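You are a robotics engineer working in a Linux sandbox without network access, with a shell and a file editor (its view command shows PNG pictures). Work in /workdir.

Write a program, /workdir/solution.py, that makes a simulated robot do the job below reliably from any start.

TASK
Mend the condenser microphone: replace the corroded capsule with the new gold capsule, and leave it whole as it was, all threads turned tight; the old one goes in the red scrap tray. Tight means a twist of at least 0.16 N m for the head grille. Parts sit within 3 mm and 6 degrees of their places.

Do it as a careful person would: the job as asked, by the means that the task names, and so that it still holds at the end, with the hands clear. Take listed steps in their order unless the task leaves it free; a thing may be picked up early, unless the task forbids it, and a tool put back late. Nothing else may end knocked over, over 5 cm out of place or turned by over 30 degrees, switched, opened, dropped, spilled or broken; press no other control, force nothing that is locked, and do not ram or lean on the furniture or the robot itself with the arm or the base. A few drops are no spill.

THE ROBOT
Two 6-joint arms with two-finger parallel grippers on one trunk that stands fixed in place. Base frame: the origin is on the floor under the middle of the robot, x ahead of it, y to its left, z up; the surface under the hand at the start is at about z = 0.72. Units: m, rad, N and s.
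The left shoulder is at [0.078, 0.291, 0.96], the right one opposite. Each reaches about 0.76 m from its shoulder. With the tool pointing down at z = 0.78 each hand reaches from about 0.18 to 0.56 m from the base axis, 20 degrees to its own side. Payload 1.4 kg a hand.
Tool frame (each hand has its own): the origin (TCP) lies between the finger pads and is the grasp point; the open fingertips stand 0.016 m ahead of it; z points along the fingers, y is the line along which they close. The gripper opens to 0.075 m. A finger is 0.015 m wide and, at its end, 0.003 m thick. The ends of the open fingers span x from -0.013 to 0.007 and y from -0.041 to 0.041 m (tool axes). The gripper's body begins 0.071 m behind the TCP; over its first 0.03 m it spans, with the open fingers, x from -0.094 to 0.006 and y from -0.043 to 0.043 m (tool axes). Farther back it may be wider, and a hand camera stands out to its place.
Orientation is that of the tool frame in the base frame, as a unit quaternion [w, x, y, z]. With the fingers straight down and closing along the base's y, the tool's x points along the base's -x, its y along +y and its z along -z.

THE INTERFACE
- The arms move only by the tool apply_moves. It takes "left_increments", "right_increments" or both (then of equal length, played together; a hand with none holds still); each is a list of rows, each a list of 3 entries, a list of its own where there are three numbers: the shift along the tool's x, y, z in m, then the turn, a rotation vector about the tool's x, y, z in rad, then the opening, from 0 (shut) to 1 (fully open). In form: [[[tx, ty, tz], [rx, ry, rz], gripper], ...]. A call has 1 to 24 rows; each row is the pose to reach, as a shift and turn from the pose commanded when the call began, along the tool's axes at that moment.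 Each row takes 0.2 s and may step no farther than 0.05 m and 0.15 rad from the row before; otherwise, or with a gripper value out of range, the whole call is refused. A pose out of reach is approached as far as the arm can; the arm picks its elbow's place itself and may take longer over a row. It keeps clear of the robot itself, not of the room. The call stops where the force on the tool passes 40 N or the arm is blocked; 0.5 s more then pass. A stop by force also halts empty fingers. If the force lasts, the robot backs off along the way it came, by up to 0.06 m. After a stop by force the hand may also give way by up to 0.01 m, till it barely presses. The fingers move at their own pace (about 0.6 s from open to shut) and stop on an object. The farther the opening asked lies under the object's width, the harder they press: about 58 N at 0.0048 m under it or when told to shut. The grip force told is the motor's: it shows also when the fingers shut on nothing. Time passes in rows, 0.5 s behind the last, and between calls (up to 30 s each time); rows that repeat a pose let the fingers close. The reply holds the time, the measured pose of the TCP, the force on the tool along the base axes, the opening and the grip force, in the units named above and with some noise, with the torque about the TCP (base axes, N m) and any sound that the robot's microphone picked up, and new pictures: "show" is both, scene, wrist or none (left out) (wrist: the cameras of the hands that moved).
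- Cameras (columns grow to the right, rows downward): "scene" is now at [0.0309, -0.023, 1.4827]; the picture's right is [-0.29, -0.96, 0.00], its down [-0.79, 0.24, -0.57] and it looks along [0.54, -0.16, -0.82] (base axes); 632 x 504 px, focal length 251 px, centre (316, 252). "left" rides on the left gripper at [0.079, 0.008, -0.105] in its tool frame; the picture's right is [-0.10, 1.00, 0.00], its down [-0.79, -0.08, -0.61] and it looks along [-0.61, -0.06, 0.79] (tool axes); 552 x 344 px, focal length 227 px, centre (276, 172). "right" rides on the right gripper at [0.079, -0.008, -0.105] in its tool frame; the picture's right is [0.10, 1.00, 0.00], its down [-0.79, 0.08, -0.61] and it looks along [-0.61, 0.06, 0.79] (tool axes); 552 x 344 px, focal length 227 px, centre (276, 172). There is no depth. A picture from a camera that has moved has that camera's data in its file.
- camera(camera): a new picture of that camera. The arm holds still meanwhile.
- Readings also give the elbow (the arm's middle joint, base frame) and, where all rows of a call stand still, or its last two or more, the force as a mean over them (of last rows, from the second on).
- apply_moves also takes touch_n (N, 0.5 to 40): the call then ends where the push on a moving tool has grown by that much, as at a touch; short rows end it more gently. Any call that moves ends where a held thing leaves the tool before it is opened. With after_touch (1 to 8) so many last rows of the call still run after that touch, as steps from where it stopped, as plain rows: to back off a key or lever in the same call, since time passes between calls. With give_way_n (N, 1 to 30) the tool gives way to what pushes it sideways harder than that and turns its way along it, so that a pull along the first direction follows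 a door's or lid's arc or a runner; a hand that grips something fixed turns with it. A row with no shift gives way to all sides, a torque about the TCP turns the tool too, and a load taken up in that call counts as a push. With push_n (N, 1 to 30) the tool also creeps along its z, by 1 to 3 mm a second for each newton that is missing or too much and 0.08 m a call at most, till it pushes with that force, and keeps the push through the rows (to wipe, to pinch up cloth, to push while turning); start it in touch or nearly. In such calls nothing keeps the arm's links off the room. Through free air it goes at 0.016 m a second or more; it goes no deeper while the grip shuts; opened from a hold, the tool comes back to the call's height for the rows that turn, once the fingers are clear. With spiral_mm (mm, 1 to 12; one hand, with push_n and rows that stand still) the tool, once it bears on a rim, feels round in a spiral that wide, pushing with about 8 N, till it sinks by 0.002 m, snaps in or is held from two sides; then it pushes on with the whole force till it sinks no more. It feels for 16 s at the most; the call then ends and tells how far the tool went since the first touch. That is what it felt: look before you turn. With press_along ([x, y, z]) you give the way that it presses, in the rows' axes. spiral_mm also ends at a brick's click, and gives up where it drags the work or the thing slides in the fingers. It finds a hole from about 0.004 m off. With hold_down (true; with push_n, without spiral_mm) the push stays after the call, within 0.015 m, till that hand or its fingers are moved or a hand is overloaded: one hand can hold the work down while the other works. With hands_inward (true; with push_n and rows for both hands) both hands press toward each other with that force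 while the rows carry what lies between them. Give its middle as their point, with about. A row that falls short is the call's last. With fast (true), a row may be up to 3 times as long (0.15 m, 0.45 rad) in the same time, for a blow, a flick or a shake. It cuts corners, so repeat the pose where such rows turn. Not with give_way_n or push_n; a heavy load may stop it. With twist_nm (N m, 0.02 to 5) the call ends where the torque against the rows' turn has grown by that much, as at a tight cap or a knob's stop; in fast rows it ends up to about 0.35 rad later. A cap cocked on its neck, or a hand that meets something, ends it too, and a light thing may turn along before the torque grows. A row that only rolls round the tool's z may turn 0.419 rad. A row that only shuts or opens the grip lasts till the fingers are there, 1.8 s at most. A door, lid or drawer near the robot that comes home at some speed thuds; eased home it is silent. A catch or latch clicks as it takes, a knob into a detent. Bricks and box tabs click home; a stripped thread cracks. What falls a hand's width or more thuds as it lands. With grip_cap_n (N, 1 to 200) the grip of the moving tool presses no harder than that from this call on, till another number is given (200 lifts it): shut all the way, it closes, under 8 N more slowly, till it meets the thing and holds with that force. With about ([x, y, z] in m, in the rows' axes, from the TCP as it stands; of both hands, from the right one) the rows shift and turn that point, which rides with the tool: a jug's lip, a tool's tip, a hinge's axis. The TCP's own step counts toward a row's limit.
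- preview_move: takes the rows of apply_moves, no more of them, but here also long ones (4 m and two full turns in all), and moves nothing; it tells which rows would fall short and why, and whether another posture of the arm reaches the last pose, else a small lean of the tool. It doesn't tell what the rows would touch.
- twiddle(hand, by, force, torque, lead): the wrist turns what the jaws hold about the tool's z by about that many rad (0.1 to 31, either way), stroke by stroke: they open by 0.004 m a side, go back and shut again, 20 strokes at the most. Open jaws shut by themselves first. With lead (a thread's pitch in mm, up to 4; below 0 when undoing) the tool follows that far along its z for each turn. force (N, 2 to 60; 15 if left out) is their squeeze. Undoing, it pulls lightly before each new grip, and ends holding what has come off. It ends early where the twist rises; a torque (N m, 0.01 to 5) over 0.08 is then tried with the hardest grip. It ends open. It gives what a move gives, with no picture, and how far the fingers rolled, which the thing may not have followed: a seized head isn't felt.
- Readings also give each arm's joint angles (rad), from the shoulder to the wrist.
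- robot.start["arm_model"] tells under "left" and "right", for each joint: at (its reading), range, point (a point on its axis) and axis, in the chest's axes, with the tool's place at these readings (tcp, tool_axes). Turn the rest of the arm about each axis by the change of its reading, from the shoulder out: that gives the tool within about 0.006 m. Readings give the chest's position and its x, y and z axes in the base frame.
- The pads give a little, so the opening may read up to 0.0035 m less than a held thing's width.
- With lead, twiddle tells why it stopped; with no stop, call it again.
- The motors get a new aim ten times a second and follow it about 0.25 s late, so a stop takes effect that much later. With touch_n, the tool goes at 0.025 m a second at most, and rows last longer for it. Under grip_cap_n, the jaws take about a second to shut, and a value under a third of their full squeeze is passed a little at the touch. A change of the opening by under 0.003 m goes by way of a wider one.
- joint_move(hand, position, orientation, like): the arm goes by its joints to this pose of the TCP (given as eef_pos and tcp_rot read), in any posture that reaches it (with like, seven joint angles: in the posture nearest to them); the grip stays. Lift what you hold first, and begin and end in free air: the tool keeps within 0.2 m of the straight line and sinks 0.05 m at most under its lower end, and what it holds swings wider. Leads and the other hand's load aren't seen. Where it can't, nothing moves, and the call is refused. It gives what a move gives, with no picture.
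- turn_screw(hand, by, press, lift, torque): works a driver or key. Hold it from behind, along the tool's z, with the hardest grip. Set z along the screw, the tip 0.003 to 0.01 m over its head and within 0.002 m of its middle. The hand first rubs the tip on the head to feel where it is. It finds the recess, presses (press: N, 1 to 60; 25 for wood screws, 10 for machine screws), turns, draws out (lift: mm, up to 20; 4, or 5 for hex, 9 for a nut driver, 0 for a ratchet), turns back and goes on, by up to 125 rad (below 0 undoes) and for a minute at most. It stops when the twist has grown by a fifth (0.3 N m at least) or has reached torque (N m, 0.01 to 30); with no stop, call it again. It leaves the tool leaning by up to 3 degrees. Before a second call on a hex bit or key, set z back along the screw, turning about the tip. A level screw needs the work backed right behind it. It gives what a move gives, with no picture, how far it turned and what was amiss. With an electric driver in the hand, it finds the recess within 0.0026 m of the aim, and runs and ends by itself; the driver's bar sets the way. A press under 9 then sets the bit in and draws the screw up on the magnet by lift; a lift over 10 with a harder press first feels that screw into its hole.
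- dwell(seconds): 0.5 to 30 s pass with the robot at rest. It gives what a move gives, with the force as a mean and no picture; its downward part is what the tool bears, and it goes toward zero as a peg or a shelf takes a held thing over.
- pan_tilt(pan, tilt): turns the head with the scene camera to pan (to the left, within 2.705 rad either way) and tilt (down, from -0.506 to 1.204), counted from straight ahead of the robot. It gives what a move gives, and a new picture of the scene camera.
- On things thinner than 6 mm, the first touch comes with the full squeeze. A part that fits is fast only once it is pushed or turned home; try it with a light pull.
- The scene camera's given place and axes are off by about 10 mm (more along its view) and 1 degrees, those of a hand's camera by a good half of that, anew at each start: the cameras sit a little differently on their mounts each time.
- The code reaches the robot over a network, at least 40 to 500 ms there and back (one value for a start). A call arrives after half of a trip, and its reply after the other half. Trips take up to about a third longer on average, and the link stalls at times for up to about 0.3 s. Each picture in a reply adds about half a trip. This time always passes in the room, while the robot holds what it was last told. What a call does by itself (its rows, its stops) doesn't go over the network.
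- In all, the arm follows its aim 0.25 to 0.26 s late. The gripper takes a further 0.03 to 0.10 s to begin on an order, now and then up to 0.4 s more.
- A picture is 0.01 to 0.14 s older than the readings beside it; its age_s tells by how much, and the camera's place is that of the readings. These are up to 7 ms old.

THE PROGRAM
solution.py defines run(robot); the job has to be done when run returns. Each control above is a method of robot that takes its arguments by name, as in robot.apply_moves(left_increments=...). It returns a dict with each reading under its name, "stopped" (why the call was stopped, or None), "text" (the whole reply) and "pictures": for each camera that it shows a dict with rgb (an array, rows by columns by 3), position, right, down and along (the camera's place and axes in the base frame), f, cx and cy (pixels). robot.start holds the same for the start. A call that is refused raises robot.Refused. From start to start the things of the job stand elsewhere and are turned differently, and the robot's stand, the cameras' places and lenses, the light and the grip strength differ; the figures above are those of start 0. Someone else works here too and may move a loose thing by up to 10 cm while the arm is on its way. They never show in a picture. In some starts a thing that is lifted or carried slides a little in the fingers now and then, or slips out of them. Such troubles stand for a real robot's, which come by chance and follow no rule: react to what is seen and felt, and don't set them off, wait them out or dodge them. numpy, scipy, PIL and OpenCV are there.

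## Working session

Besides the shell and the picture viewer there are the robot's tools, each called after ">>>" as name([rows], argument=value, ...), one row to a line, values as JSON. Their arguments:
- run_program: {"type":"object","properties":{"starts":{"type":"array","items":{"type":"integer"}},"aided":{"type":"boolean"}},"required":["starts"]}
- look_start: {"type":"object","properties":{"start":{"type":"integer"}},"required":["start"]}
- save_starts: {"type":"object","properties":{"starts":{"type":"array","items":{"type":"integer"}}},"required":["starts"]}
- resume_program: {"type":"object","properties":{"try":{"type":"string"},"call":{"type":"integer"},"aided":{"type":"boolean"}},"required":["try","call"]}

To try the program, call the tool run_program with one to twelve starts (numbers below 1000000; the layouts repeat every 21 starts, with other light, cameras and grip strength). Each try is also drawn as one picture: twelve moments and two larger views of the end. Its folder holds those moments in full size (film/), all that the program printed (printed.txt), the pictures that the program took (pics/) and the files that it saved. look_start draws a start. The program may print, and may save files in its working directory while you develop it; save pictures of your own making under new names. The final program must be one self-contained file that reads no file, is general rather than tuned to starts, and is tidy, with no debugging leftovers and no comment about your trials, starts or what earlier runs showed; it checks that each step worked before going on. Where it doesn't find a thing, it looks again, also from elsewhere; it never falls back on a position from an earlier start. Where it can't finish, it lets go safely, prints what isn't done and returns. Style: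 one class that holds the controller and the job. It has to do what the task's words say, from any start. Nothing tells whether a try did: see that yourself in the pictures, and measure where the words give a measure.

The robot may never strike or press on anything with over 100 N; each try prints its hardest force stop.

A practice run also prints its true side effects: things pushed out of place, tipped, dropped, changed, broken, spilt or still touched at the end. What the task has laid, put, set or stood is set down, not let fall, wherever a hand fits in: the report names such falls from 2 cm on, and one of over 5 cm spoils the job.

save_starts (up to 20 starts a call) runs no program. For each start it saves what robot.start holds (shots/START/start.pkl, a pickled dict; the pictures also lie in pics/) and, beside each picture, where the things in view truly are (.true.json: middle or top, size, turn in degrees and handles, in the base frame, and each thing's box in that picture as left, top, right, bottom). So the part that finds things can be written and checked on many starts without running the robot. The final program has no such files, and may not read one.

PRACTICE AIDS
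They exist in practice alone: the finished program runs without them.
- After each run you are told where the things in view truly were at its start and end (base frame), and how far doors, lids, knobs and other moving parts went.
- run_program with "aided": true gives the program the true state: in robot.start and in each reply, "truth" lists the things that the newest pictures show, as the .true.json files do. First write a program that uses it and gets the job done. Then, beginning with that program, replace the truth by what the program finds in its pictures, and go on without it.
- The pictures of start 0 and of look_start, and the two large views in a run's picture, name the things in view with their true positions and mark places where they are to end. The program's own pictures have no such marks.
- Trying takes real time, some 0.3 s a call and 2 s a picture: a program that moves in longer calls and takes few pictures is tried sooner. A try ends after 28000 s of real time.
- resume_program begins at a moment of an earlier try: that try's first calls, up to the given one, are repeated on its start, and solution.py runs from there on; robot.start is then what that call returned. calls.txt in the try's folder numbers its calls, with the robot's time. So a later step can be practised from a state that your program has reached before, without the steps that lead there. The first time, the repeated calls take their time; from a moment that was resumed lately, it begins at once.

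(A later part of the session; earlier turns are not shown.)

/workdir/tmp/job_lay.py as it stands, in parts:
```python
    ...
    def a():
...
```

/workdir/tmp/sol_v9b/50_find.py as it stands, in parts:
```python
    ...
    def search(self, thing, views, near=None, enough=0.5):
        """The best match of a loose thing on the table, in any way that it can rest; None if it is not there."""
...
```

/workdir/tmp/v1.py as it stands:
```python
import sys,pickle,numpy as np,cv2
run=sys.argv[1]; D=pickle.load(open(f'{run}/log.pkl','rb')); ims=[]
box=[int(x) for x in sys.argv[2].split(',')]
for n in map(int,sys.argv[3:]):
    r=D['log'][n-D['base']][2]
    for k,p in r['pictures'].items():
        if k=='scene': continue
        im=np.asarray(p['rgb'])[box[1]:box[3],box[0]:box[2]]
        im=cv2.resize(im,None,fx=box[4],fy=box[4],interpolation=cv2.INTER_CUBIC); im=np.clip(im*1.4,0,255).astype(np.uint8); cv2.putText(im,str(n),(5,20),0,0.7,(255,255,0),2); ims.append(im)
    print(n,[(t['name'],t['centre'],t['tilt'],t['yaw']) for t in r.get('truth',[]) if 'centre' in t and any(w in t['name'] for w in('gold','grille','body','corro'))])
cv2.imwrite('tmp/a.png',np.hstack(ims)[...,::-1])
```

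```bash
cd /workdir; cat tmp/sh.sh; tmp/sh.sh 040_start141 160 222 | cut -c1-215
```

```text
#!/bin/bash
# sh.sh RUN FROM TO [exclude]
awk -v a=$2 -v b=$3 '{n=substr($1,2)+0} n>=a && n<=b' /workdir/runs/$1/dev.txt | grep -vE "${4:-badge}" | sed 's/  */ /g' | cut -c1-${W:-215}
[160 t=449] track microphone True sup 0.91 moved [-2. -1.1 -0.9] T[0.514, 0.189, 0.777] y-102.0 t0 d[13.1 -0.6 -7.1] yaw-0 tilt0.4
[160 t=449] rider gold capsule False sup 0.20
[160 t=449] search gold capsule 1 (np.float64(0.76), array([0.3957, 0.2794, 0.7455]), 'T[0.382, 0.28, 0.744] y-90.0 t0 d[13.7 -0.6 -6. ] yaw86 tilt0.1')
[160 t=449] search gold capsule 1 (np.float64(0.75), array([0.3956, 0.2794, 0.7455]), 'T[0.382, 0.28, 0.744] y-90.0 t0 d[13.6 -0.6 -6. ] yaw89 tilt0.1')
[160 t=449] plan left gold capsule in_socket (np.float64(0.34), array([-0.002, 0. , 0.004]), array([-0.34, 0. , -0.94])) 0.1s
[160 t=449] pick left gold capsule 
[161 t=453] go 0.054 p [0.3773 0.2796 0.8124] z [ 0.349 -0.011 -0.937] dq [-10 4 20 -27 -16 -11] roll 0.016 F [0.5, -0.5, 2.1] w 0.0536
[162 t=454] track gold capsule True sup 0.80 moved [-2.3 2. 2.1] T[0.382, 0.28, 0.744] y-90.0 t0 d[11.4 1.4 -3.9] yaw89 tilt0.3
[163 t=457] come_down 0.06 p [0.3946 0.2789 0.753 ] z [ 0.353 -0.006 -0.936] dq [-10 -2 0 6 -5 4] roll 0.047 F [0.9, 0.5, -1.1] w 0.0536
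[164 t=458] track gold capsule True sup 0.82 moved [-0.5 0.5 -0.3] T[0.382, 0.28, 0.744] y-90.0 t0 d[10.9 1.8 -4.1] yaw90 tilt0.3
[165 t=463] settle 0.0018 2 miss [-0.3 1. -0.1] p [0.39 0.2809 0.7506] z [ 0.343 -0.006 -0.939] dq [-3 -4 -7 3 0 -3] roll 0.059 F [0.0, 0.9, -1.1] w 0.0536
[166 t=464] track gold capsule True sup 0.77 moved [ 0. -1.1 0.1] T[0.382, 0.28, 0.744] y-90.0 t0 d[11. 0.8 -4.1] yaw90 tilt0.3
[167 t=466] grasp gold capsule p [0.3901 0.281 0.7507] z [ 0.343 -0.006 -0.939] dq [-3 -4 -7 3 0 -3] roll 0.059 F [-0.3, -0.7, 1.2] w 0.0326
[168 t=469] lift 0.06 p [0.3907 0.2808 0.8124] z [ 0.342 -0.006 -0.94 ] dq [-2 -3 0 -8 0 0] roll 0.058 F [1.7, 0.1, 0.3] w 0.0326
[169 t=470] hold gold capsule sup 0.87 [ 1.1 -0.5 1.2] up [-0.258 -0.016 -0.966] T[0.381, 0.28, 0.806] y-90.0 t0 d[ 9.7 0.4 -2.6] yaw90 tilt5.1
[169 t=470] plug_in left 
[169 t=470] approach_mic left 0.045 0.113
[170 t=474] go p [0.5305 0.1933 0.9071] z [ 0.273 -0.068 -0.96 ] dq [ 3 22 -18 12 -18 -14] roll 0.012 F [-3.9, 1.2, -0.8] w 0.0326
[171 t=475] hold gold capsule sup 0.85 [ 0.9 -0.5 1.2] up [-0.269 -0.02 -0.963] T[0.517, 0.194, 0.902] y-102.0 t4 d[13. -1.2 -3.8] yaw78 tilt1.0
[171 t=475] track microphone True sup 0.77 moved [ 1.9 -1.8 -0.8] T[0.514, 0.189, 0.777] y-102.0 t0 d[15.3 -2.5 -7.9] yaw-0 tilt0.6
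[172 t=477] come_down 0.027 p [0.5329 0.19 0.8725] z [ 0.259 -0.072 -0.963] dq [ 0 -3 2 -2 -12 3] roll 0.019 F [-1.9, -0.1, 0.0] w 0.0326
[172 t=477] enter left 0.113
[174 t=488] settle 0.002 2 miss [ 0.9 -0.4 2.4] p [0.5317 0.1875 0.8654] z [ 0.263 -0.085 -0.961] dq [ 0 -12 -12 1 -1 0] roll 0.022 F [-2.5, 0.2, -0.6] w 0.0326
[175 t=488] hold gold capsule sup 0.82 [-0.6 -0.2 3. ] up [-0.305 -0.005 -0.952] T[0.518, 0.186, 0.86] y-103.0 t4 d[14.9 0.8 -4.7] yaw78 tilt2.2
[175 t=488] track microphone True sup 0.80 moved [0.6 2.3 1. ] T[0.514, 0.189, 0.777] y-102.0 t0 d[15.7 -0.2 -6.8] yaw-0 tilt0.5
[177 t=499] trim 0.113 foot [ 0.9 0.1 118.1] miss [-0.46 0.41] p [0.5309 0.1899 0.866 ] z [ 0.261 -0.07 -0.963] dq [ -1 -13 -9 -1 1 0] roll 0.023 F [-2.3, 0.1, -1.4] w 0.0326
[178 t=501] lower 0.0111 foot [ -0.4 0.5 113.6] p [0.5299 0.1901 0.8615] z [ 0.251 -0.066 -0.966] dq [-1 29 -8 -2 -1 0] roll 0.023 F [-2.2, -0.5, 0.9] w 0.0326
[179 t=503] press 2 foot [ -0.6 0.4 113.4] p [0.5297 0.19 0.8613] z [ 0.25 -0.066 -0.966] dq [-1 26 -4 3 0 0] roll 0.022 F [-3.8, 0.1, -0.5] w 0.0326
[180 t=508] wiggle foot [ -1.9 -0.5 110.5] p [0.5286 0.1891 0.8584] z [ 0.243 -0.067 -0.968] dq [-2 19 -4 1 2 0] roll 0.023 F [-3.2, 0.0, 0.2] w 0.0326
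[181 t=510] press 4 foot [ -2.1 -0.2 108.1] p [0.5285 0.1894 0.856 ] z [ 0.239 -0.067 -0.969] dq [ 1 33 3 4 2 0] roll 0.023 F [-3.1, 1.2, 1.2] w 0.0326
[182 t=512] press 6 foot [ -2.6 -0.6 107.7] p [0.5281 0.1889 0.8556] z [ 0.238 -0.065 -0.969] dq [-2 49 9 4 -1 -1] roll 0.022 F [-2.5, 0.5, 5.2] w 0.0326
[183 t=514] press 9 foot [ -2.9 -0.6 107.3] p [0.5279 0.1889 0.8552] z [ 0.237 -0.065 -0.969] dq [ 0 68 18 6 2 -1] roll 0.022 F [-3.0, 0.3, 8.1] w 0.0326
[184 t=516] lift 0.014 p [0.5285 0.1884 0.8692] z [ 0.233 -0.066 -0.97 ] dq [ 0 -20 5 -10 0 0] roll 0.023 F [2.3, -1.2, -1.0] w 0.0326
[185 t=516] hold gold capsule sup 0.81 [ 0.4 -0.6 2.1] up [-0.26 -0.022 -0.965] T[0.515, 0.188, 0.864] y-103.0 t6 d[13.4 -0.1 -4.5] yaw78 tilt1.2
[185 t=516] track microphone True sup 0.83 moved [-0.8 -1.3 1. ] T[0.514, 0.189, 0.777] y-102.0 t0 d[14.8 -1.6 -5.8] yaw-0 tilt0.4
[185 t=516] enter left 0.113
[186 t=522] settle 0.002 2 miss [-0.3 0.5 -0.8] p [0.5313 0.1877 0.8714] z [ 0.266 -0.088 -0.96 ] dq [ -1 -12 -7 -1 -1 1] roll 0.016 F [2.8, -0.8, 0.2] w 0.0326
[187 t=523] hold gold capsule sup 0.88 [-0.3 -0.4 2.8] up [-0.287 -0.013 -0.958] T[0.518, 0.185, 0.866] y-103.0 t4 d[14.1 1.9 -4.7] yaw78 tilt1.0
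[187 t=523] track microphone True sup 0.80 moved [ 0.2 1.9 -0.3] T[0.514, 0.189, 0.777] y-102.0 t0 d[15. 0.3 -6.1] yaw-0 tilt0.4
[188 t=528] trim 0.113 foot [ 3.4 -0.7 123.3] miss [ 0.64 -0.03] p [0.532 0.1897 0.8718] z [ 0.269 -0.077 -0.96 ] dq [ -1 -11 -7 2 0 1] roll 0.016 F [1.5, -1.1, -0.6] w 0.0326
[189 t=531] lower 0.0163 foot [ 0.6 -0.7 113.5] p [0.5299 0.1895 0.8621] z [ 0.248 -0.072 -0.966] dq [-2 27 -4 -1 0 1] roll 0.016 F [-0.6, 0.6, -0.2] w 0.0326
[190 t=532] press 2 foot [ 0. -0.8 112.5] p [0.5294 0.1894 0.8611] z [ 0.245 -0.071 -0.967] dq [-2 23 0 -1 -1 1] roll 0.016 F [-3.4, 0.4, 0.7] w 0.0326
[191 t=538] wiggle foot [ -0.9 -0.6 111.7] p [0.5286 0.1895 0.8603] z [ 0.242 -0.07 -0.968] dq [-2 22 -2 -2 -1 1] roll 0.016 F [-0.9, 0.9, 1.9] w 0.0326
[192 t=539] press 4 foot [ -1.4 -0.4 108.2] p [0.5283 0.1897 0.8567] z [ 0.236 -0.068 -0.969] dq [-1 29 6 3 0 0] roll 0.016 F [0.2, 1.4, 1.4] w 0.0326
[193 t=541] press 6 foot [ -1.3 -0.3 107.2] p [0.5285 0.1897 0.8558] z [ 0.235 -0.068 -0.97 ] dq [-1 47 13 3 1 0] roll 0.016 F [-2.7, 0.5, 4.7] w 0.0326
[194 t=543] press 9 foot [ -1.6 -0.4 106.7] p [0.5282 0.1896 0.8553] z [ 0.235 -0.068 -0.97 ] dq [-1 67 20 4 2 0] roll 0.016 F [-2.0, 0.0, 8.8] w 0.0326
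[195 t=545] lift 0.014 p [0.5264 0.1907 0.865 ] z [ 0.227 -0.067 -0.972] dq [ 1 -13 -21 7 0 1] roll 0.016 F [2.3, 0.3, -1.2] w 0.0326
[196 t=546] hold gold capsule sup 0.77 [ 0.5 -0.6 2.1] up [-0.265 -0.025 -0.964] T[0.512, 0.189, 0.86] y-103.0 t7 d[14. 1.1 -4.6] yaw78 tilt1.8
[196 t=546] track microphone True sup 0.81 moved [ 0.1 -0.4 0.1] T[0.514, 0.189, 0.777] y-102.0 t0 d[15.1 0. -6. ] yaw-0 tilt0.4
[196 t=546] enter left 0.113
[197 t=551] settle 0.002 2 miss [0.2 0.1 1.1] p [0.5312 0.1897 0.8694] z [ 0.267 -0.093 -0.959] dq [ -1 -12 -11 2 0 -2] roll 0.011 F [-1.2, 0.7, -1.9] w 0.0326
[198 t=552] hold gold capsule sup 0.89 [-0.5 -0.3 3. ] up [-0.296 -0.011 -0.955] T[0.518, 0.189, 0.864] y-103.0 t4 d[14.2 -0.1 -4.7] yaw78 tilt1.5
[198 t=552] track microphone True sup 0.81 moved [-0.2 -0.9 0.1] T[0.514, 0.189, 0.777] y-102.0 t0 d[14.9 -0.8 -5.9] yaw-0 tilt0.5
[198 t=552] trim 0.113 foot [ 2.6 -0.2 120.7] miss [0.51 0.33] p [0.5312 0.1897 0.8695] z [ 0.268 -0.094 -0.959] dq [ -1 -12 -11 2 0 -2] roll 0.011 F [-1.0, 0.3, -1.5] w 0.0326
[199 t=555] lower 0.0137 foot [ -0.1 0.2 111.6] p [0.5292 0.1898 0.8605] z [ 0.248 -0.087 -0.965] dq [-2 22 -8 -1 -2 -2] roll 0.01 F [-5.0, 1.1, -0.1] w 0.0326
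[200 t=557] press 2 foot [ -0.4 0.1 111.4] p [0.529 0.1897 0.8602] z [ 0.247 -0.087 -0.965] dq [-1 25 -3 2 0 -2] roll 0.011 F [-4.1, 0.6, -0.4] w 0.0326
[201 t=562] wiggle foot [ -1.2 0.2 109.2] p [0.5283 0.1898 0.858 ] z [ 0.243 -0.087 -0.966] dq [-1 22 -6 4 1 -2] roll 0.011 F [1.2, 0.8, 1.5] w 0.0326
[202 t=564] press 4 foot [ -1.4 0.4 107.9] p [0.5282 0.1899 0.8567] z [ 0.241 -0.086 -0.967] dq [-1 34 5 3 1 -2] roll 0.01 F [-1.4, 0.8, 1.8] w 0.0326
[203 t=565] press 6 foot [ -1.5 0.4 106.8] p [0.5281 0.1899 0.8556] z [ 0.239 -0.085 -0.967] dq [-1 47 10 6 3 -1] roll 0.01 F [-1.7, 0.4, 5.0] w 0.0326
[204 t=567] press 9 foot [ -1.6 0.7 106.4] p [0.528 0.1902 0.8553] z [ 0.239 -0.084 -0.967] dq [ 0 67 18 7 4 -3] roll 0.01 F [-0.8, 0.7, 9.7] w 0.0326
[205 t=569] lift 0.014 p [0.5273 0.19 0.8673] z [ 0.229 -0.085 -0.97 ] dq [ 0 -22 1 -9 3 -1] roll 0.01 F [1.3, 0.0, -1.7] w 0.0326
[206 t=570] hold gold capsule sup 0.76 [ 0.3 -0.4 2.5] up [-0.261 -0.017 -0.965] T[0.514, 0.189, 0.862] y-103.0 t6 d[13.4 0.8 -4.6] yaw78 tilt1.4
[206 t=570] track microphone True sup 0.80 moved [-0.3 0.1 -0.1] T[0.514, 0.189, 0.777] y-102.0 t0 d[14.7 -0.7 -6. ] yaw-0 tilt0.5
[206 t=570] enter left 0.113
[207 t=576] settle 0.002 2 miss [ 0.1 0.8 -3. ] p [0.5305 0.1883 0.8738] z [ 0.27 -0.084 -0.959] dq [ -2 -5 -10 0 0 -3] roll 0.021 F [2.8, -0.9, -0.7] w 0.0326
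[208 t=576] hold gold capsule sup 0.90 [ 0.1 -0.5 2.4] up [-0.274 -0.018 -0.962] T[0.517, 0.187, 0.869] y-103.0 t4 d[13.9 0.6 -5.1] yaw78 tilt0.7
[208 t=576] track microphone True sup 0.80 moved [0.1 0.6 0. ] T[0.514, 0.189, 0.777] y-102.0 t0 d[14.7 -0.1 -6. ] yaw-0 tilt0.4
[211 t=592] trim 0.113 foot [ 3.8 -0.7 125.8] miss [0.47 0.11] p [0.5319 0.1893 0.8742] z [ 0.276 -0.078 -0.958] dq [-2 -5 -9 4 -1 -2] roll 0.021 F [0.5, 0.0, -1.1] w 0.0326
[212 t=595] lower 0.0188 foot [ 0.5 0.7 113.6] p [0.5294 0.1904 0.862 ] z [ 0.249 -0.072 -0.966] dq [-1 31 -5 0 -2 -2] roll 0.02 F [-1.9, 0.1, 0.3] w 0.0326
[213 t=597] press 2 foot [ 0.1 0.2 112.7] p [0.5291 0.1899 0.8611] z [ 0.247 -0.071 -0.966] dq [-3 27 -3 1 0 -3] roll 0.021 F [-1.7, -0.2, 0.8] w 0.0326
[214 t=602] wiggle foot [ -0.5 0.6 111.4] p [0.5287 0.1902 0.8598] z [ 0.243 -0.07 -0.967] dq [-3 24 -2 0 -1 -3] roll 0.021 F [-3.6, 0.6, 0.0] w 0.0326
[215 t=604] press 4 foot [ -0.9 0.8 108.6] p [0.5284 0.1904 0.857 ] z [ 0.24 -0.07 -0.968] dq [-1 36 1 6 2 -2] roll 0.02 F [-0.5, 0.4, 1.8] w 0.0326
[216 t=605] press 6 foot [ -1.1 0.3 107.1] p [0.5282 0.1898 0.8556] z [ 0.238 -0.069 -0.969] dq [-3 50 11 4 1 -2] roll 0.02 F [-1.9, 0.3, 5.2] w 0.0326
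[217 t=607] press 9 foot [ -1.4 -0. 106.8] p [0.528 0.1895 0.8552] z [ 0.237 -0.068 -0.969] dq [-2 70 20 3 3 -3] roll 0.021 F [-1.6, 1.4, 10.9] w 0.0326
[218 t=609] lift 0.014 p [0.5264 0.1908 0.8655] z [ 0.227 -0.067 -0.972] dq [ 1 -13 -15 1 1 -2] roll 0.02 F [-1.0, 0.3, -1.0] w 0.0326
[219 t=610] hold gold capsule sup 0.72 [-0.3 -0.2 2.5] up [-0.315 -0.009 -0.949] T[0.512, 0.189, 0.86] y-103.0 t6 d[14.8 1.4 -4.3] yaw78 tilt4.7
[219 t=610] track microphone True sup 0.82 moved [0.4 0.2 0.1] T[0.514, 0.189, 0.777] y-102.0 t0 d[15.1 0. -5.9] yaw-0 tilt0.4
[219 t=610] !! Setback the gold capsule does not go into its socket
[219 t=610] retreat
[220 t=613] lift 0.0482 False p [0.5238 0.1911 0.9017] z [ 0.204 -0.062 -0.977] dq [ -1 -22 -23 9 0 1] roll 0.019 F [0.9, -0.4, -1.4] w 0.0326
[221 t=614] lift 0.012 True p [0.5219 0.1915 0.9095] z [ 0.194 -0.06 -0.979] dq [ 0 -6 -20 5 1 0] roll 0.019 F [-2.8, 0.6, -2.2] w 0.0326
[221 t=614] == ADVANCE [('micr', 'table', False), ('gril', 'table', False), ('corr', 'tray', True), ('gold', 'hand', False)] cpu 340
[221 t=614] set_down left 
[222 t=618] go p [0.4039 0.2754 0.8125] z [ 0.332 -0.028 -0.943] dq [ -7 16 9 -17 14 5] roll 0.049 F [1.5, -0.7, 1.6] w 0.0326
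[222 t=618] land left table
```

```bash
cd /workdir; tmp/sh.sh 040_start141 229 294 | grep -E "hold|press|>|rider|let_go|grasp|track gold" | cut -c1-200; for r in runs/03[015]_*/dev.txt runs/040_*/dev.txt; do echo -n "$r: "; awk '/plug_in/{f=1} /ADVANCE|LAY/{f=0} f&&/ hold gold/{match($0,/ t[0-9]+ d/); t=substr($0,RSTART+2,RLENGTH-4); match($0,/tilt[0-9.]+/); e=substr($0,RSTART+4,RLENGTH-4)} f&&/ lower /{printf " |t%s/e%s",t,e} f&&/ press [469]/{match($0,/press [469]/); printf " %s",substr($0,RSTART+6,1)} f&&/snap/{printf " S"}' $r; echo; done
```

```text
[229 t=630] track gold capsule True sup 0.81 moved [ 0.8 -0.6 -0.3] T[0.385, 0.275, 0.744] y-91.0 t0 d[12. -0.1 -3.8] yaw88 tilt0.2
[231 t=632] track gold capsule True sup 0.77 moved [-0.3 0.2 -0. ] T[0.385, 0.275, 0.744] y-91.0 t0 d[11.7 0. -3.8] yaw88 tilt0.3
[233 t=636] track gold capsule True sup 0.78 moved [-0. 1.1 -0.2] T[0.385, 0.275, 0.744] y-91.0 t0 d[11.7 1.1 -4. ] yaw89 tilt0.2
[235 t=642] track gold capsule True sup 0.77 moved [-0.1 -0.8 -0.2] T[0.385, 0.275, 0.744] y-91.0 t0 d[11.6 0.3 -4.1] yaw89 tilt0.3
[236 t=644] grasp gold capsule p [0.3938 0.2752 0.751 ] z [ 0.342 -0.01 -0.94 ] dq [-3 -4 -6 1 0 -2] roll 0.058 F [-0.6, 0.8, 0.3] w 0.0327
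[238 t=647] hold gold capsule sup 0.83 [1.7 0.5 0.9] up [-0.251 0.028 -0.967] T[0.384, 0.275, 0.805] y-91.0 t0 d[ 9.7 0.9 -3. ] yaw89 tilt5.5
[240 t=653] hold gold capsule sup 0.75 [-0.6 -0.1 3.1] up [-0.312 0.005 -0.95 ] T[0.517, 0.189, 0.9] y-102.0 t5 d[15.1 -0.5 -4.8] yaw78 tilt2.5
[244 t=666] hold gold capsule sup 0.85 [0.1 0.2 3.2] up [-0.268 0.015 -0.963] T[0.517, 0.187, 0.864] y-103.0 t1 d[13.9 1.5 -4.8] yaw77 tilt3.4
[246 t=672] hold gold capsule sup 0.87 [0.3 0.2 2.8] up [-0.265 0.015 -0.964] T[0.517, 0.188, 0.868] y-102.0 t4 d[14.2 0.9 -5.2] yaw78 tilt1.4
[249 t=682] press 2 foot [ -1.4 -0. 109.3] p [0.5281 0.1888 0.8575] z [ 0.254 -0.044 -0.966] dq [-1 28 -4 2 -1 -1] roll 0.03 F [-3.6, 0.3, 0.6] w 0.0327
[251 t=689] press 4 foot [ -1.3 -0.1 107.9] p [0.5282 0.1887 0.8561] z [ 0.253 -0.045 -0.967] dq [ 0 44 0 4 0 -1] roll 0.03 F [-1.1, 0.3, 5.1] w 0.0326
[252 t=691] press 6 foot [ -1.5 0.3 107.5] p [0.5281 0.1891 0.8557] z [ 0.25 -0.044 -0.967] dq [ 0 54 11 2 -1 -1] roll 0.03 F [-4.4, 0.7, 5.9] w 0.0326
[253 t=693] press 9 foot [ -1.9 0.3 107.2] p [0.5277 0.1891 0.8554] z [ 0.25 -0.043 -0.967] dq [-1 73 18 6 -2 -1] roll 0.03 F [-3.6, 1.0, 9.6] w 0.0326
[255 t=696] hold gold capsule sup 0.78 [0.8 0.2 2.2] up [-0.252 0.015 -0.967] T[0.514, 0.188, 0.863] y-102.0 t6 d[13.8 1.4 -4.7] yaw78 tilt0.5
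[257 t=702] hold gold capsule sup 0.86 [-0.1 0.2 3.3] up [-0.271 0.019 -0.962] T[0.519, 0.187, 0.865] y-103.0 t5 d[14. 0.6 -5.3] yaw77 tilt0.6
[259 t=707] press 2 foot [ -0.8 1.3 109.8] p [0.5293 0.1894 0.8577] z [ 0.236 -0.042 -0.971] dq [-1 21 0 -2 -2 0] roll 0.023 F [-4.9, 0.1, 0.4] w 0.0326
[261 t=714] press 4 foot [ -1.5 1.2 108.2] p [0.5288 0.1893 0.8561] z [ 0.233 -0.043 -0.972] dq [ 0 40 3 1 0 -1] roll 0.023 F [-1.2, 0.2, 3.8] w 0.0326
[262 t=716] press 6 foot [ -1.7 1. 107.9] p [0.5285 0.1891 0.8558] z [ 0.233 -0.042 -0.972] dq [-2 54 10 1 -2 0] roll 0.022 F [-1.4, 1.1, 8.2] w 0.0327
[263 t=718] press 9 foot [ -2. 0.8 107.7] p [0.5282 0.1889 0.8556] z [ 0.232 -0.041 -0.972] dq [-2 71 23 -1 -2 -1] roll 0.022 F [-1.1, 0.2, 11.4] w 0.0327
[265 t=720] hold gold capsule sup 0.73 [-0.6 -0.1 3.3] up [-0.318 0.003 -0.948] T[0.515, 0.188, 0.863] y-103.0 t7 d[14.5 0.5 -5.1] yaw77 tilt5.3
[268 t=732] hold gold capsule sup 0.82 [-0.5 0.3 4.2] up [-0.243 0.025 -0.97 ] T[0.517, 0.187, 0.866] y-102.0 t2 d[15.4 1.5 -5.2] yaw78 tilt5.9
[270 t=739] hold gold capsule sup 0.90 [0.7 0.4 2.4] up [-0.224 0.03 -0.974] T[0.517, 0.188, 0.869] y-103.0 t2 d[13.5 1.4 -4.1] yaw77 tilt2.6
[272 t=745] hold gold capsule sup 0.88 [0.9 0.5 2.1] up [-0.217 0.032 -0.976] T[0.518, 0.187, 0.867] y-103.0 t4 d[13.5 1.7 -3.7] yaw77 tilt1.8
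[274 t=750] press 2 foot [ -1.4 -0.5 109.4] p [0.5283 0.188 0.8578] z [ 0.214 -0.022 -0.976] dq [-2 33 -6 2 -1 1] roll 0.026 F [-1.0, 0.1, 0.8] w 0.0326
[276 t=757] press 4 foot [ -1.5 -0.3 107.7] p [0.5282 0.1882 0.856 ] z [ 0.212 -0.023 -0.977] dq [ 0 45 1 1 0 2] roll 0.026 F [-0.7, -0.1, 4.8] w 0.0327
[277 t=758] press 6 foot [ -1.8 -0.5 107.4] p [0.5279 0.188 0.8557] z [ 0.211 -0.021 -0.977] dq [-2 56 10 -3 -3 2] roll 0.025 F [-1.4, 0.2, 6.9] w 0.0327
[278 t=760] press 9 foot [ -1.9 -0.7 107.1] p [0.5279 0.1878 0.8555] z [ 0.21 -0.021 -0.977] dq [-1 74 20 -4 -3 2] roll 0.025 F [-4.1, 0.9, 10.0] w 0.0327
[280 t=763] hold gold capsule sup 0.65 [-0.9 0. 3.6] up [-0.297 0.015 -0.955] T[0.513, 0.188, 0.861] y-103.0 t6 d[15. 0.2 -4.8] yaw77 tilt5.7
[282 t=769] hold gold capsule sup 0.87 [-0. 0.5 3.4] up [-0.24 0.037 -0.97 ] T[0.517, 0.186, 0.867] y-102.0 t1 d[14.6 1.7 -5.8] yaw78 tilt4.8
[284 t=776] hold gold capsule sup 0.89 [-0.2 0.3 3.2] up [-0.251 0.028 -0.968] T[0.516, 0.188, 0.865] y-102.0 t3 d[14.3 0.4 -4.5] yaw77 tilt0.5
[288 t=790] press 2 foot [ -0.5 -0.6 112.6] p [0.5282 0.188 0.8614] z [ 0.239 -0.023 -0.971] dq [-3 30 0 0 -3 0] roll 0.031 F [-4.8, 2.2, 1.5] w 0.0327
[290 t=797] > apply_moves heard: snap
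[290 t=797] press 4 foot [ -1.2 0.6 106.8] p [0.5278 0.189 0.8557] z [ 0.232 -0.02 -0.973] dq [-3 41 2 4 -3 0] roll 0.031 F [-0.3, 0.4, 4.1] w 0.0327
[292 t=799] let_go mic 0.054 p [0.5281 0.1883 0.8561] z [ 0.234 -0.019 -0.972] dq [-4 -5 -7 1 -3 -2] roll 0.033 F [-0.8, 0.8, -0.3] w 0.0537
[294 t=802] rider gold capsule True sup 0.83 rel [ -0. 0.1 137.8] T[0.514, 0.189, 0.85] y-102.0 t0 d[15. -0.8 -5.1] yaw78 tilt0.8
runs/030_start69/dev.txt:  |t5/e1.2 4 6 9 |t5/e1.2 4 6 9 |t4/e1.4 4 6 9 |t5/e0.7 4 6 9 |t5/e1.1 4 6 9 |t5/e1.4 4 6 9 |t5/e1.2 4 6 9 |t5/e1.3 4 6 9 |t5/e1.4 4 6 9 |t5/e1.1 4 6 9 |t5/e1.1 4 6 9 |t4/e1.2 4 6 9 |t5/e1.4 4 6 9 |t5/e1.2 4 6 9 |t5/e1.5 4 6 9 |t5/e0.2 4 6 9 |t5/e1.5 4 6 9 |t5/e1.1 4 6 9 |t4/e1.2 4 6 9 |t5/e1.4 4 6 9 |t5/e1.4 4 6 9 |t4/e1.3 4 6 9 |t6/e1.0 4 6 9 |t5/e1.5 4 6 9 |t5/e1.6 4 6 9 |t4/e1.7 4 6 9 |t6/e1.2 4 6 9 |t5/e1.6
runs/030_start71/dev.txt:  |t2/e0.3 S 4
runs/030_start74/dev.txt:  |t1/e1.3 S 4
runs/030_start76/dev.txt:  |t1/e1.9 4 S 6
runs/030_start77/dev.txt:  |t6/e1.6 S 4 |t1/e1.1 S 4
runs/030_start78/dev.txt:  |t0/e1.1 4 S 6
runs/030_start82/dev.txt:  |t3/e0.9 4 S 6 |t1/e1.7 4 S 6
runs/030_start83/dev.txt:  |t2/e0.2 4 S 6
runs/030_start84/dev.txt:  |t2/e0.5 S 4 |t2/e1.4 4 S 6
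runs/030_start87/dev.txt:  |t1/e1.3 4 S 6
runs/030_start89/dev.txt:  |t1/e0.6 4 S 6
runs/030_start99/dev.txt:  |t1/e0.5 4 S 6
runs/031_start103/dev.txt: 
runs/031_start105/dev.txt:  |t2/e0.8 S 4
runs/031_start106/dev.txt:  |t2/e0.2 4 S 6
runs/031_start107/dev.txt: 
runs/031_start108/dev.txt:  |t2/e0.5 4 |t2/e0.8 4 |t2/e0.8 4 |t2/e1.0 4 |t1/e0.8 S 4
runs/031_start109/dev.txt:  |t1/e0.5 S 4
runs/031_start110/dev.txt:  |t1/e0.8 4 S 6
runs/031_start111/dev.txt: 
runs/031_start112/dev.txt:  |t2/e0.9 S 4
runs/031_start116/dev.txt: 
runs/031_start119/dev.txt:  |t3/e1.0 S 4 |t3/e1.2 S 4
runs/031_start120/dev.txt: 
runs/035_start103/dev.txt:  |t1/e0.3 4 6 S 9 |t1/e0.8 4 S 6
runs/035_start106/dev.txt:  |t0/e1.2 4 S 6
runs/035_start107/dev.txt:  |t1/e0.2 4 S 6
runs/035_start111/dev.txt:  |t1/e0.3 S 4
runs/035_start116/dev.txt:  |t2/e0.5 4 S 6
runs/035_start120/dev.txt:  |t1/e0.2 4 S 6
runs/035_start121/dev.txt:  |t3/e1.0 S 4
runs/035_start122/dev.txt:  |t1/e1.1 S 4
runs/035_start123/dev.txt:  |t1/e0.6 S 4
runs/035_start124/dev.txt:  |t1/e1.5 S 4
runs/035_start49/dev.txt:  |t0/e1.0 S 4
runs/035_start99/dev.txt:  |t0/e0.4 S 4
runs/040_start137/dev.txt:  |t0/e0.8 S 4
runs/040_start138/dev.txt:  |t1/e1.0 S 4
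runs/040_start139/dev.txt: 
runs/040_start140/dev.txt: 
runs/040_start141/dev.txt:  |t4/e2.2 4 6 9 |t4/e1.0 4 6 9 |t4/e1.5 4 6 9 |t4/e0.7 4 6 9 |t4/e1.4 4 6 9 |t5/e0.6 4 6 9 |t4/e1.8 4 6 9 |t3/e0.5 S 4
runs/040_start142/dev.txt:  |t1/e1.5 S 4
runs/040_start143/dev.txt: 
runs/040_start144/dev.txt: 
```

```bash
cd /workdir; cat > tmp/pitch.py <<'E'
import glob,re,numpy as np
for f in sorted(glob.glob('runs/03[015]_*/dev.txt')+glob.glob('runs/040_*/dev.txt')):
    L=open(f).read().split('\n'); out=[]
    for i,l in enumerate(L):
        if ' grasp gold' in l:
            z=lambda l:np.array(re.search(r' z \[([^\]]*)\]',l).group(1).split(),float)
            if i+2<len(L) and 'hold gold' in L[i+2] and 'lift' in L[i+1]:
                lean=np.degrees(np.arccos(-z(l)[2])); rot=np.degrees(np.arccos(np.clip(z(l)@z(L[i+1])/np.linalg.norm(z(l))/np.linalg.norm(z(L[i+1])),-1,1)))
                ups=[]
                for m in L[i+2:]:
                    if 'ADVANCE' in m or 'lower' in m or 'LAY' in m: break
                    if 'hold gold' in m:
                        u=np.array(re.search(r'up \[([^\]]*)\]',m).group(1).split(),float)
                        t=re.search(r' t(\d+) d',m); e=re.search(r'tilt([\d.]+)',m)
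                        ups.append(f"{np.degrees(np.arctan2(-u[0],-u[2]))-lean:+.1f}(t{t and t.group(1)}/e{e and e.group(1)})")
                out.append(f'lean {lean:.0f} rot {rot:.1f} '+' '.join(ups))
    for o in out: print(f.split('/')[1],o)
E
python tmp/pitch.py
```

```text
030_start69 lean 23 rot 0.9 -26.2(t1/e5.1) -26.7(t4/e2.7) -26.9(t5/e1.2)
030_start71 lean 11 rot 0.5 -8.5(t1/e1.8) -8.6(t2/e1.6) -8.0(t2/e0.3)
030_start74 lean 10 rot 0.9 +0.6(t1/e1.3) +0.2(t2/e1.8) +1.5(t1/e1.3)
030_start76 lean 11 rot 0.1 +1.6(t0/e2.2) +0.6(t2/e1.4) +2.4(t1/e1.9)
030_start77 lean 26 rot 0.9 +47.1(t98/e100.0) +45.0(t50/e49.9) +41.2(t2/e4.3)
030_start77 lean 12 rot 0.5 -0.6(t0/e1.3) -0.7(t1/e1.6) +0.2(t1/e1.1)
030_start78 lean 19 rot 1.5 -0.2(t2/e1.3) -0.4(t3/e2.7) +1.3(t0/e1.1)
030_start82 lean 20 rot 0.2 +0.8(t0/e1.8) +2.5(t2/e2.7) +1.9(t3/e0.9)
030_start83 lean 19 rot 0.8 +0.6(t1/e2.4) +0.5(t1/e1.3) +1.6(t2/e0.2)
030_start84 lean 3 rot 0.5 -0.0(t1/e1.4) -0.0(t3/e1.8) +0.4(t2/e0.5)
030_start84 lean 3 rot 0.1 +0.4(t1/e0.8) +0.4(t2/e0.5) +1.2(t2/e1.4)
030_start87 lean 20 rot 0.8 -0.0(t0/e0.9) +0.8(t1/e1.0) +2.2(t1/e1.3)
030_start89 lean 29 rot 0.9 -2.5(t2/e1.7) -2.8(t0/e2.2) -2.2(t1/e1.0) -1.8(t1/e0.6)
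030_start99 lean 20 rot 0.7 +0.3(t1/e1.1) +0.3(t3/e2.0) +1.1(t1/e0.5)
031_start105 lean 3 rot 0.5 +0.4(t1/e1.9) +0.4(t1/e0.8) +1.0(t2/e0.8)
031_start106 lean 20 rot 0.6 -0.4(t0/e1.2) +1.1(t3/e4.5) +1.2(t2/e0.2)
031_start108 lean 11 rot 0.8 +0.3(t1/e1.5) +1.1(t2/e3.4) +0.8(t2/e0.5)
031_start108 lean 20 rot 0.2 -0.1(t0/e0.6) -0.5(t2/e1.9) +1.0(t1/e0.8)
031_start109 lean 20 rot 1.1 -1.5(t1/e1.2) -1.3(t4/e3.2) -0.9(t1/e0.5)
031_start110 lean 20 rot 0.8 -1.6(t1/e1.1) -0.9(t2/e2.4) +0.4(t1/e0.8)
031_start112 lean 3 rot 0.6 +0.6(t0/e1.3) +0.4(t4/e2.9) +0.8(t2/e0.9)
031_start119 lean 26 rot 0.5 +44.1(t97/e95.7) +43.9(t50/e48.2) +43.9(t3/e1.2)
035_start103 lean 20 rot 0.1 -1.8(t0/e2.4) +0.9(t2/e3.4) +0.9(t1/e0.3)
035_start103 lean 19 rot 0.8 +0.9(t1/e1.6) +0.9(t1/e1.6) +1.4(t1/e0.8)
035_start106 lean 20 rot 1.6 -2.6(t2/e3.6) -0.8(t2/e1.7) +0.5(t0/e1.2)
035_start107 lean 16 rot 0.3 -5.4(t0/e0.2) -5.3(t1/e0.9) -4.8(t0/e0.8) -5.7(t2/e2.4) -4.7(t1/e0.2)
035_start111 lean 23 rot 0.9 -20.4(t1/e0.5) -20.8(t1/e1.7) -20.5(t1/e0.3)
035_start116 lean 11 rot 1.0 +0.5(t1/e1.8) +1.2(t1/e2.5) +1.2(t2/e0.5)
035_start120 lean 23 rot 1.8 -4.4(t2/e0.8) -4.0(t3/e1.4) -3.3(t1/e0.2)
035_start121 lean 20 rot 0.7 -2.9(t2/e2.3) -2.0(t5/e3.1) -3.9(t1/e3.6) -1.6(t3/e1.0)
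035_start122 lean 11 rot 0.8 +1.3(t1/e2.1) +0.4(t4/e3.7) +1.4(t1/e1.1)
035_start123 lean 3 rot 1.1 -0.6(t1/e2.6) -0.5(t2/e1.2) -1.1(t1/e0.6)
035_start124 lean 20 rot 0.1 -2.4(t0/e2.6) +0.6(t3/e3.9) +1.3(t1/e1.5)
035_start49 lean 3 rot 1.0 -0.4(t0/e0.3) -0.2(t2/e1.5) +0.4(t0/e1.0)
035_start99 lean 20 rot 0.8 -1.3(t3/e4.0) -1.1(t2/e2.3) -0.5(t0/e0.4)
040_start137 lean 20 rot 0.9 -0.3(t1/e1.9) +0.3(t0/e1.0)
040_start137 lean 20 rot 0.0 -2.7(t1/e2.9) +0.4(t3/e3.4) +1.1(t0/e0.8)
040_start138 lean 20 rot 0.2 -0.1(t0/e0.9) +0.7(t0/e1.1)
040_start138 lean 20 rot 0.1 +0.2(t0/e0.5) +0.6(t0/e0.7)
040_start138 lean 20 rot 0.2 +0.6(t0/e0.8) -0.1(t2/e1.7) +1.4(t1/e1.0)
040_start141 lean 29 rot 1.4 -4.3(t1/e3.0) -5.0(t5/e0.4)
040_start141 lean 20 rot 0.1 -5.2(t0/e5.1) -4.5(t4/e1.0) -2.4(t4/e2.2)
040_start141 lean 20 rot 0.2 -5.4(t0/e5.5) -1.8(t5/e2.5) -4.4(t1/e3.4) -4.6(t4/e1.4)
040_start142 lean 20 rot 0.7 -0.4(t1/e1.1) -2.7(t2/e2.5)
040_start142 lean 20 rot 0.1 -2.5(t0/e3.4) -0.8(t1/e0.5) -1.0(t1/e1.5)
```

```bash
cd /workdir; tmp/sh.sh 040_start137 148 198 | grep -E "track|search|hold|grasp|!!|go |take_over|pick" | cut -c1-190; tmp/sh.sh 040_start142 135 139 | cut -c1-190; python tmp/v1.py runs/040_start137 0,0,552,344,1 152 154 158 >/dev/null; cp tmp/a.png tmp/b.png;  python tmp/v1.py runs/040_start141 0,0,552,344,1 341 343 >/dev/null; cp tmp/a.png tmp/m.png; python tmp/v1.py runs/040_start142 0,0,552,344,1 137 > /dev/null; python -c "
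import cv2,numpy as np
cv2.imwrite('tmp/a.png',np.vstack([cv2.imread('tmp/b.png'),np.hstack([cv2.imread('tmp/m.png'),cv2.imread('tmp/a.png')])]))"
```

```text
[148 t=441] let_go table 0.07 p [0.3391 0.0952 0.7564] z [ 0.261 0.63 -0.731] dq [ 6 1 0 -2 -12 -2] roll -0.315 F [0.0, -0.5, -0.3] w 0.0703
[150 t=445] track grille True sup 0.57 moved [-5.8 -1.7 1.5] T[0.336, 0.095, 0.746] y6.0 t90 d[-2.1 -4.1 2.3] yaw7 tilt89.7
[150 t=445] pick left grille 
[151 t=450] go 0.075 p [0.3342 0.0701 0.8073] z [-0.061 0.478 -0.876] dq [ -8 -35 15 -23 -17 -13] roll -0.574 F [2.3, -4.1, -0.8] w 0.0749
[152 t=451] track grille True sup 0.60 moved [0.2 0.5 0.3] T[0.336, 0.095, 0.746] y6.0 t90 d[-1.9 -3.6 2.5] yaw6 tilt89.8
[154 t=455] track grille False sup 0.41 moved [0. 0. 0.] T[0.336, 0.095, 0.746] y6.0 t90 d[-1.9 -3.6 2.5] yaw6 tilt89.8
[154 t=455] search grille 1 (np.float64(0.73), array([0.3123, 0.0634, 0.7415]), 'T[0.336, 0.095, 0.746] y6.0 t90 d[-23.7 -31.6 -4.5] yaw136 tilt90.3')
[154 t=455] !! (lay) Setback the grille is not where it was
[156 t=464] pick left grille 
[157 t=496] go 0.075 p [0.3236 0.1131 0.7965] z [-0.248 -0.635 -0.732] dq [ -6 -34 22 -28 -22 16] roll 0.719 F [3.2, -0.3, -1.6] w 0.0749
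[158 t=497] track grille False sup 0.46 moved [0. 0. 0.] T[0.336, 0.095, 0.746] y6.0 t90 d[-23.7 -31.6 -4.5] yaw136 tilt90.3
[158 t=497] search grille 1 None
[158 t=497] !! Setback the grille is not where it was
[161 t=510] go 0.075 p [0.284 0.0879 0.9298] z [ 0.124 -0.141 -0.982] dq [ 8 -26 19 -16 20 -16] roll -0.031 F [3.3, -2.4, 1.9] w 0.0749
[162 t=511] track microphone True sup 0.90 moved [-0.9 -1.7 -2.9] T[0.519, 0.15, 0.777] y-56.0 t0 d[-1.3 -5.3 -5.3] yaw-0 tilt0.2
[162 t=511] search grille 1 (np.float64(0.62), array([0.3368, 0.089 , 0.7417]), 'T[0.336, 0.095, 0.746] y6.0 t90 d[ 0.8 -6. -4.3] yaw6 tilt90.1')
[162 t=511] search grille 1 None
[163 t=518] go 0.075 p [0.2774 0.2118 0.9729] z [ 0.166 -0.057 -0.984] dq [-12 -16 15 18 17 9] roll 0.094 F [2.2, -1.7, 1.9] w 0.0749
[165 t=522] go 0.075 p [0.3588 0.0309 0.9749] z [ 0.249 0.137 -0.959] dq [ 8 26 -33 23 20 14] roll 1.279 F [-3.2, 4.5, -2.4] w 0.0749
[167 t=528] go 0.075 p [0.4185 0.4211 0.9665] z [ 0.19 -0.253 -0.948] dq [ -6 -20 2 -10 -24 -19] roll -1.271 F [4.0, 1.3, 1.4] w 0.0749
[168 t=528] track microphone True sup 0.90 moved [-2.7 4.9 -0. ] T[0.519, 0.15, 0.777] y-56.0 t0 d[-4.2 -0.1 -5.3] yaw0 tilt0.3
[168 t=528] track microphone True sup 0.92 moved [ 3.2 -2.3 -0.3] T[0.519, 0.15, 0.777] y-56.0 t0 d[-0.6 -3. -5.6] yaw0 tilt0.5
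[168 t=528] track microphone True sup 0.89 moved [ 1. -3.6 1.1] T[0.519, 0.15, 0.777] y-56.0 t0 d[ 0.5 -6. -4.4] yaw-0 tilt0.6
[168 t=528] search grille 4 (np.float64(0.56), array([0.3363, 0.0893, 0.7426]), 'T[0.336, 0.095, 0.746] y6.0 t90 d[ 0.3 -5.7 -3.4] yaw6 tilt90.1')
[168 t=528] search grille 4 (np.float64(0.56), array([0.3363, 0.0893, 0.7426]), 'T[0.336, 0.095, 0.746] y6.0 t90 d[ 0.3 -5.7 -3.4] yaw6 tilt90.1')
[169 t=543] go 0.075 p [0.3043 0.0976 0.9608] z [ 0.042 0.067 -0.997] dq [ 13 -24 17 -3 21 20] roll 1.541 F [3.9, -0.7, 1.0] w 0.0749
[171 t=549] go 0.075 p [0.3023 0.4019 0.9641] z [-0.011 0.016 -1. ] dq [ -6 -22 23 -20 -18 -11] roll -1.562 F [3.7, 0.1, 1.3] w 0.0749
[173 t=555] go 0.075 p [0.2949 0.0567 0.991 ] z [ 0.438 -0.145 -0.887] dq [ 10 14 -17 -20 22 20] roll 0.445 F [-1.9, 2.7, -2.0] w 0.0749
[174 t=556] track microphone True sup 0.91 moved [-2.5 4.7 -1.1] T[0.519, 0.15, 0.777] y-56.0 t0 d[-2.7 -1.9 -5.5] yaw-0 tilt0.3
[174 t=556] track microphone True sup 0.81 moved [-0.2 -1.3 0.4] T[0.519, 0.15, 0.777] y-56.0 t0 d[-2.6 -2.9 -5.1] yaw0 tilt0.0
[174 t=556] track microphone True sup 0.90 moved [ 1.4 -2.1 -0.5] T[0.519, 0.15, 0.777] y-56.0 t0 d[-0.9 -5. -5.6] yaw-0 tilt0.3
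[174 t=556] search grille 7 (np.float64(0.64), array([0.335 , 0.0927, 0.7445]), 'T[0.336, 0.095, 0.746] y6.0 t90 d[-1. -2.3 -1.5] yaw6 tilt89.8')
[174 t=556] search grille 7 (np.float64(0.64), array([0.335 , 0.0927, 0.7445]), 'T[0.336, 0.095, 0.746] y6.0 t90 d[-1. -2.3 -1.5] yaw6 tilt89.8')
[174 t=556] pick left grille 
[175 t=588] go 0.075 p [0.3148 0.0454 0.8098] z [ 0.223 0.622 -0.751] dq [ 8 26 -24 24 20 -11] roll -0.158 F [-1.9, 4.4, 1.3] w 0.0749
[176 t=589] track grille True sup 0.56 moved [-1.1 -2.3 3.6] T[0.336, 0.095, 0.746] y6.0 t90 d[-2.1 -4.6 2.1] yaw6 tilt90.0
[178 t=593] track grille True sup 0.61 moved [ 1.2 1.2 -1.7] T[0.336, 0.095, 0.746] y6.0 t90 d[-0.9 -3.4 0.4] yaw7 tilt90.2
[181 t=604] track grille True sup 0.61 moved [ 0.3 0.5 -0.3] T[0.336, 0.095, 0.746] y6.0 t90 d[-0.6 -2.9 0.2] yaw6 tilt90.4
[184 t=616] track grille True sup 0.64 moved [-0.1 0.3 -0.2] T[0.336, 0.095, 0.746] y6.0 t90 d[-0.7 -2.5 -0.1] yaw7 tilt90.6
[187 t=629] grasp grille p [0.3309 0.0952 0.7553] z [ 0.226 0.66 -0.716] dq [-8 36 8 -7 12 5] roll -0.257 F [-0.2, -3.2, 4.1] w 0.0528
[189 t=633] hold grille sup 0.67 [-8.8 -0.1 6.4] up [-0.787 0.003 -0.616] T[0.331, 0.103, 0.802] y3.0 t93 d[ 0.1 -2.5 -0.5] yaw7 tilt93.4
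[191 t=641] go p [0.3649 0.0784 0.7841] z [ 0.54 -0.515 -0.665] dq [ -6 14 6 -35 -14 10] roll -0.182 F [-0.1, -0.7, 0.6] w 0.0524
[193 t=644] hold grille sup 0.67 [-6.5 -0.2 10.5] up [-0.829 0.004 -0.559] T[0.387, 0.064, 0.754] y79.0 t2 d[-0.9 -4.4 -2. ] yaw23 tilt2.6
[196 t=649] let_go table 0.07 p [0.3768 0.0688 0.7488] z [ 0.584 -0.561 -0.586] dq [-5 29 8 6 11 2] roll -0.168 F [0.3, -0.4, 2.6] w 0.0695
[198 t=653] track grille True sup 0.81 moved [ 1.2 -0.2 -0.7] T[0.389, 0.063, 0.753] y80.0 t0 d[ 0.1 -4.9 -1.8] yaw23 tilt0.9
[198 t=653] pick left grille 
[135 t=393] track microphone True sup 0.92 moved [-0.8 -1.1 1.7] T[0.512, 0.149, 0.777] y-97.0 t0 d[-14.6 -2.8 -1.1] yaw-0 tilt0.6
[135 t=393] rider gold capsule True sup 0.82 rel [ -0.1 0.1 137.8] T[0.512, 0.149, 0.85] y-96.0 t0 d[-14.3 -2.2 -0.2] yaw83 tilt1.1
[135 t=393] == LAY grille
[135 t=393] plan left grille lay (np.float64(2.74), array([-0.008, 0. , 0.004]), array([ 0.64, 0. , -0.76])) 15.2s
[135 t=393] plan right grille lay None 2.7s
[135 t=393] pick left grille 
[136 t=417] go 0.075 p [0.3569 0.2655 0.8265] z [-0.006 -0.633 -0.774] dq [ -8 19 11 -21 -13 16] roll 1.171 F [0.6, -0.7, 1.7] w 0.0746
[137 t=418] track grille False sup 0.34 moved [0. 0. 0.] T[0.375, 0.22, 0.753] y4.0 t0 d[-21. -0.1 1.6] yaw0 tilt0.9
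[137 t=418] search grille 1 None
[137 t=418] !! (lay) Setback the grille is not where it was
[137 t=418] retreat
[138 t=422] lift 0.06 False p [0.3589 0.3033 0.8721] z [-0.004 -0.63 -0.777] dq [-4 -8 -2 4 -1 -3] roll 1.049 F [0.9, 0.8, 0.3] w 0.0746
[139 t=425] lift 0.0439 True p [0.36 0.3032 0.9168] z [-0. -0.628 -0.779] dq [-2 -3 -3 1 0 0] roll 1.049 F [1.2, 1.2, 0.2] w 0.0746
[139 t=425] == ADVANCE [('micr', 'table', False), ('gril', 'lost', False), ('corr', 'tray', True), ('gold', 'mic', np.True_)] cpu 266
[139 t=425] find grille
```

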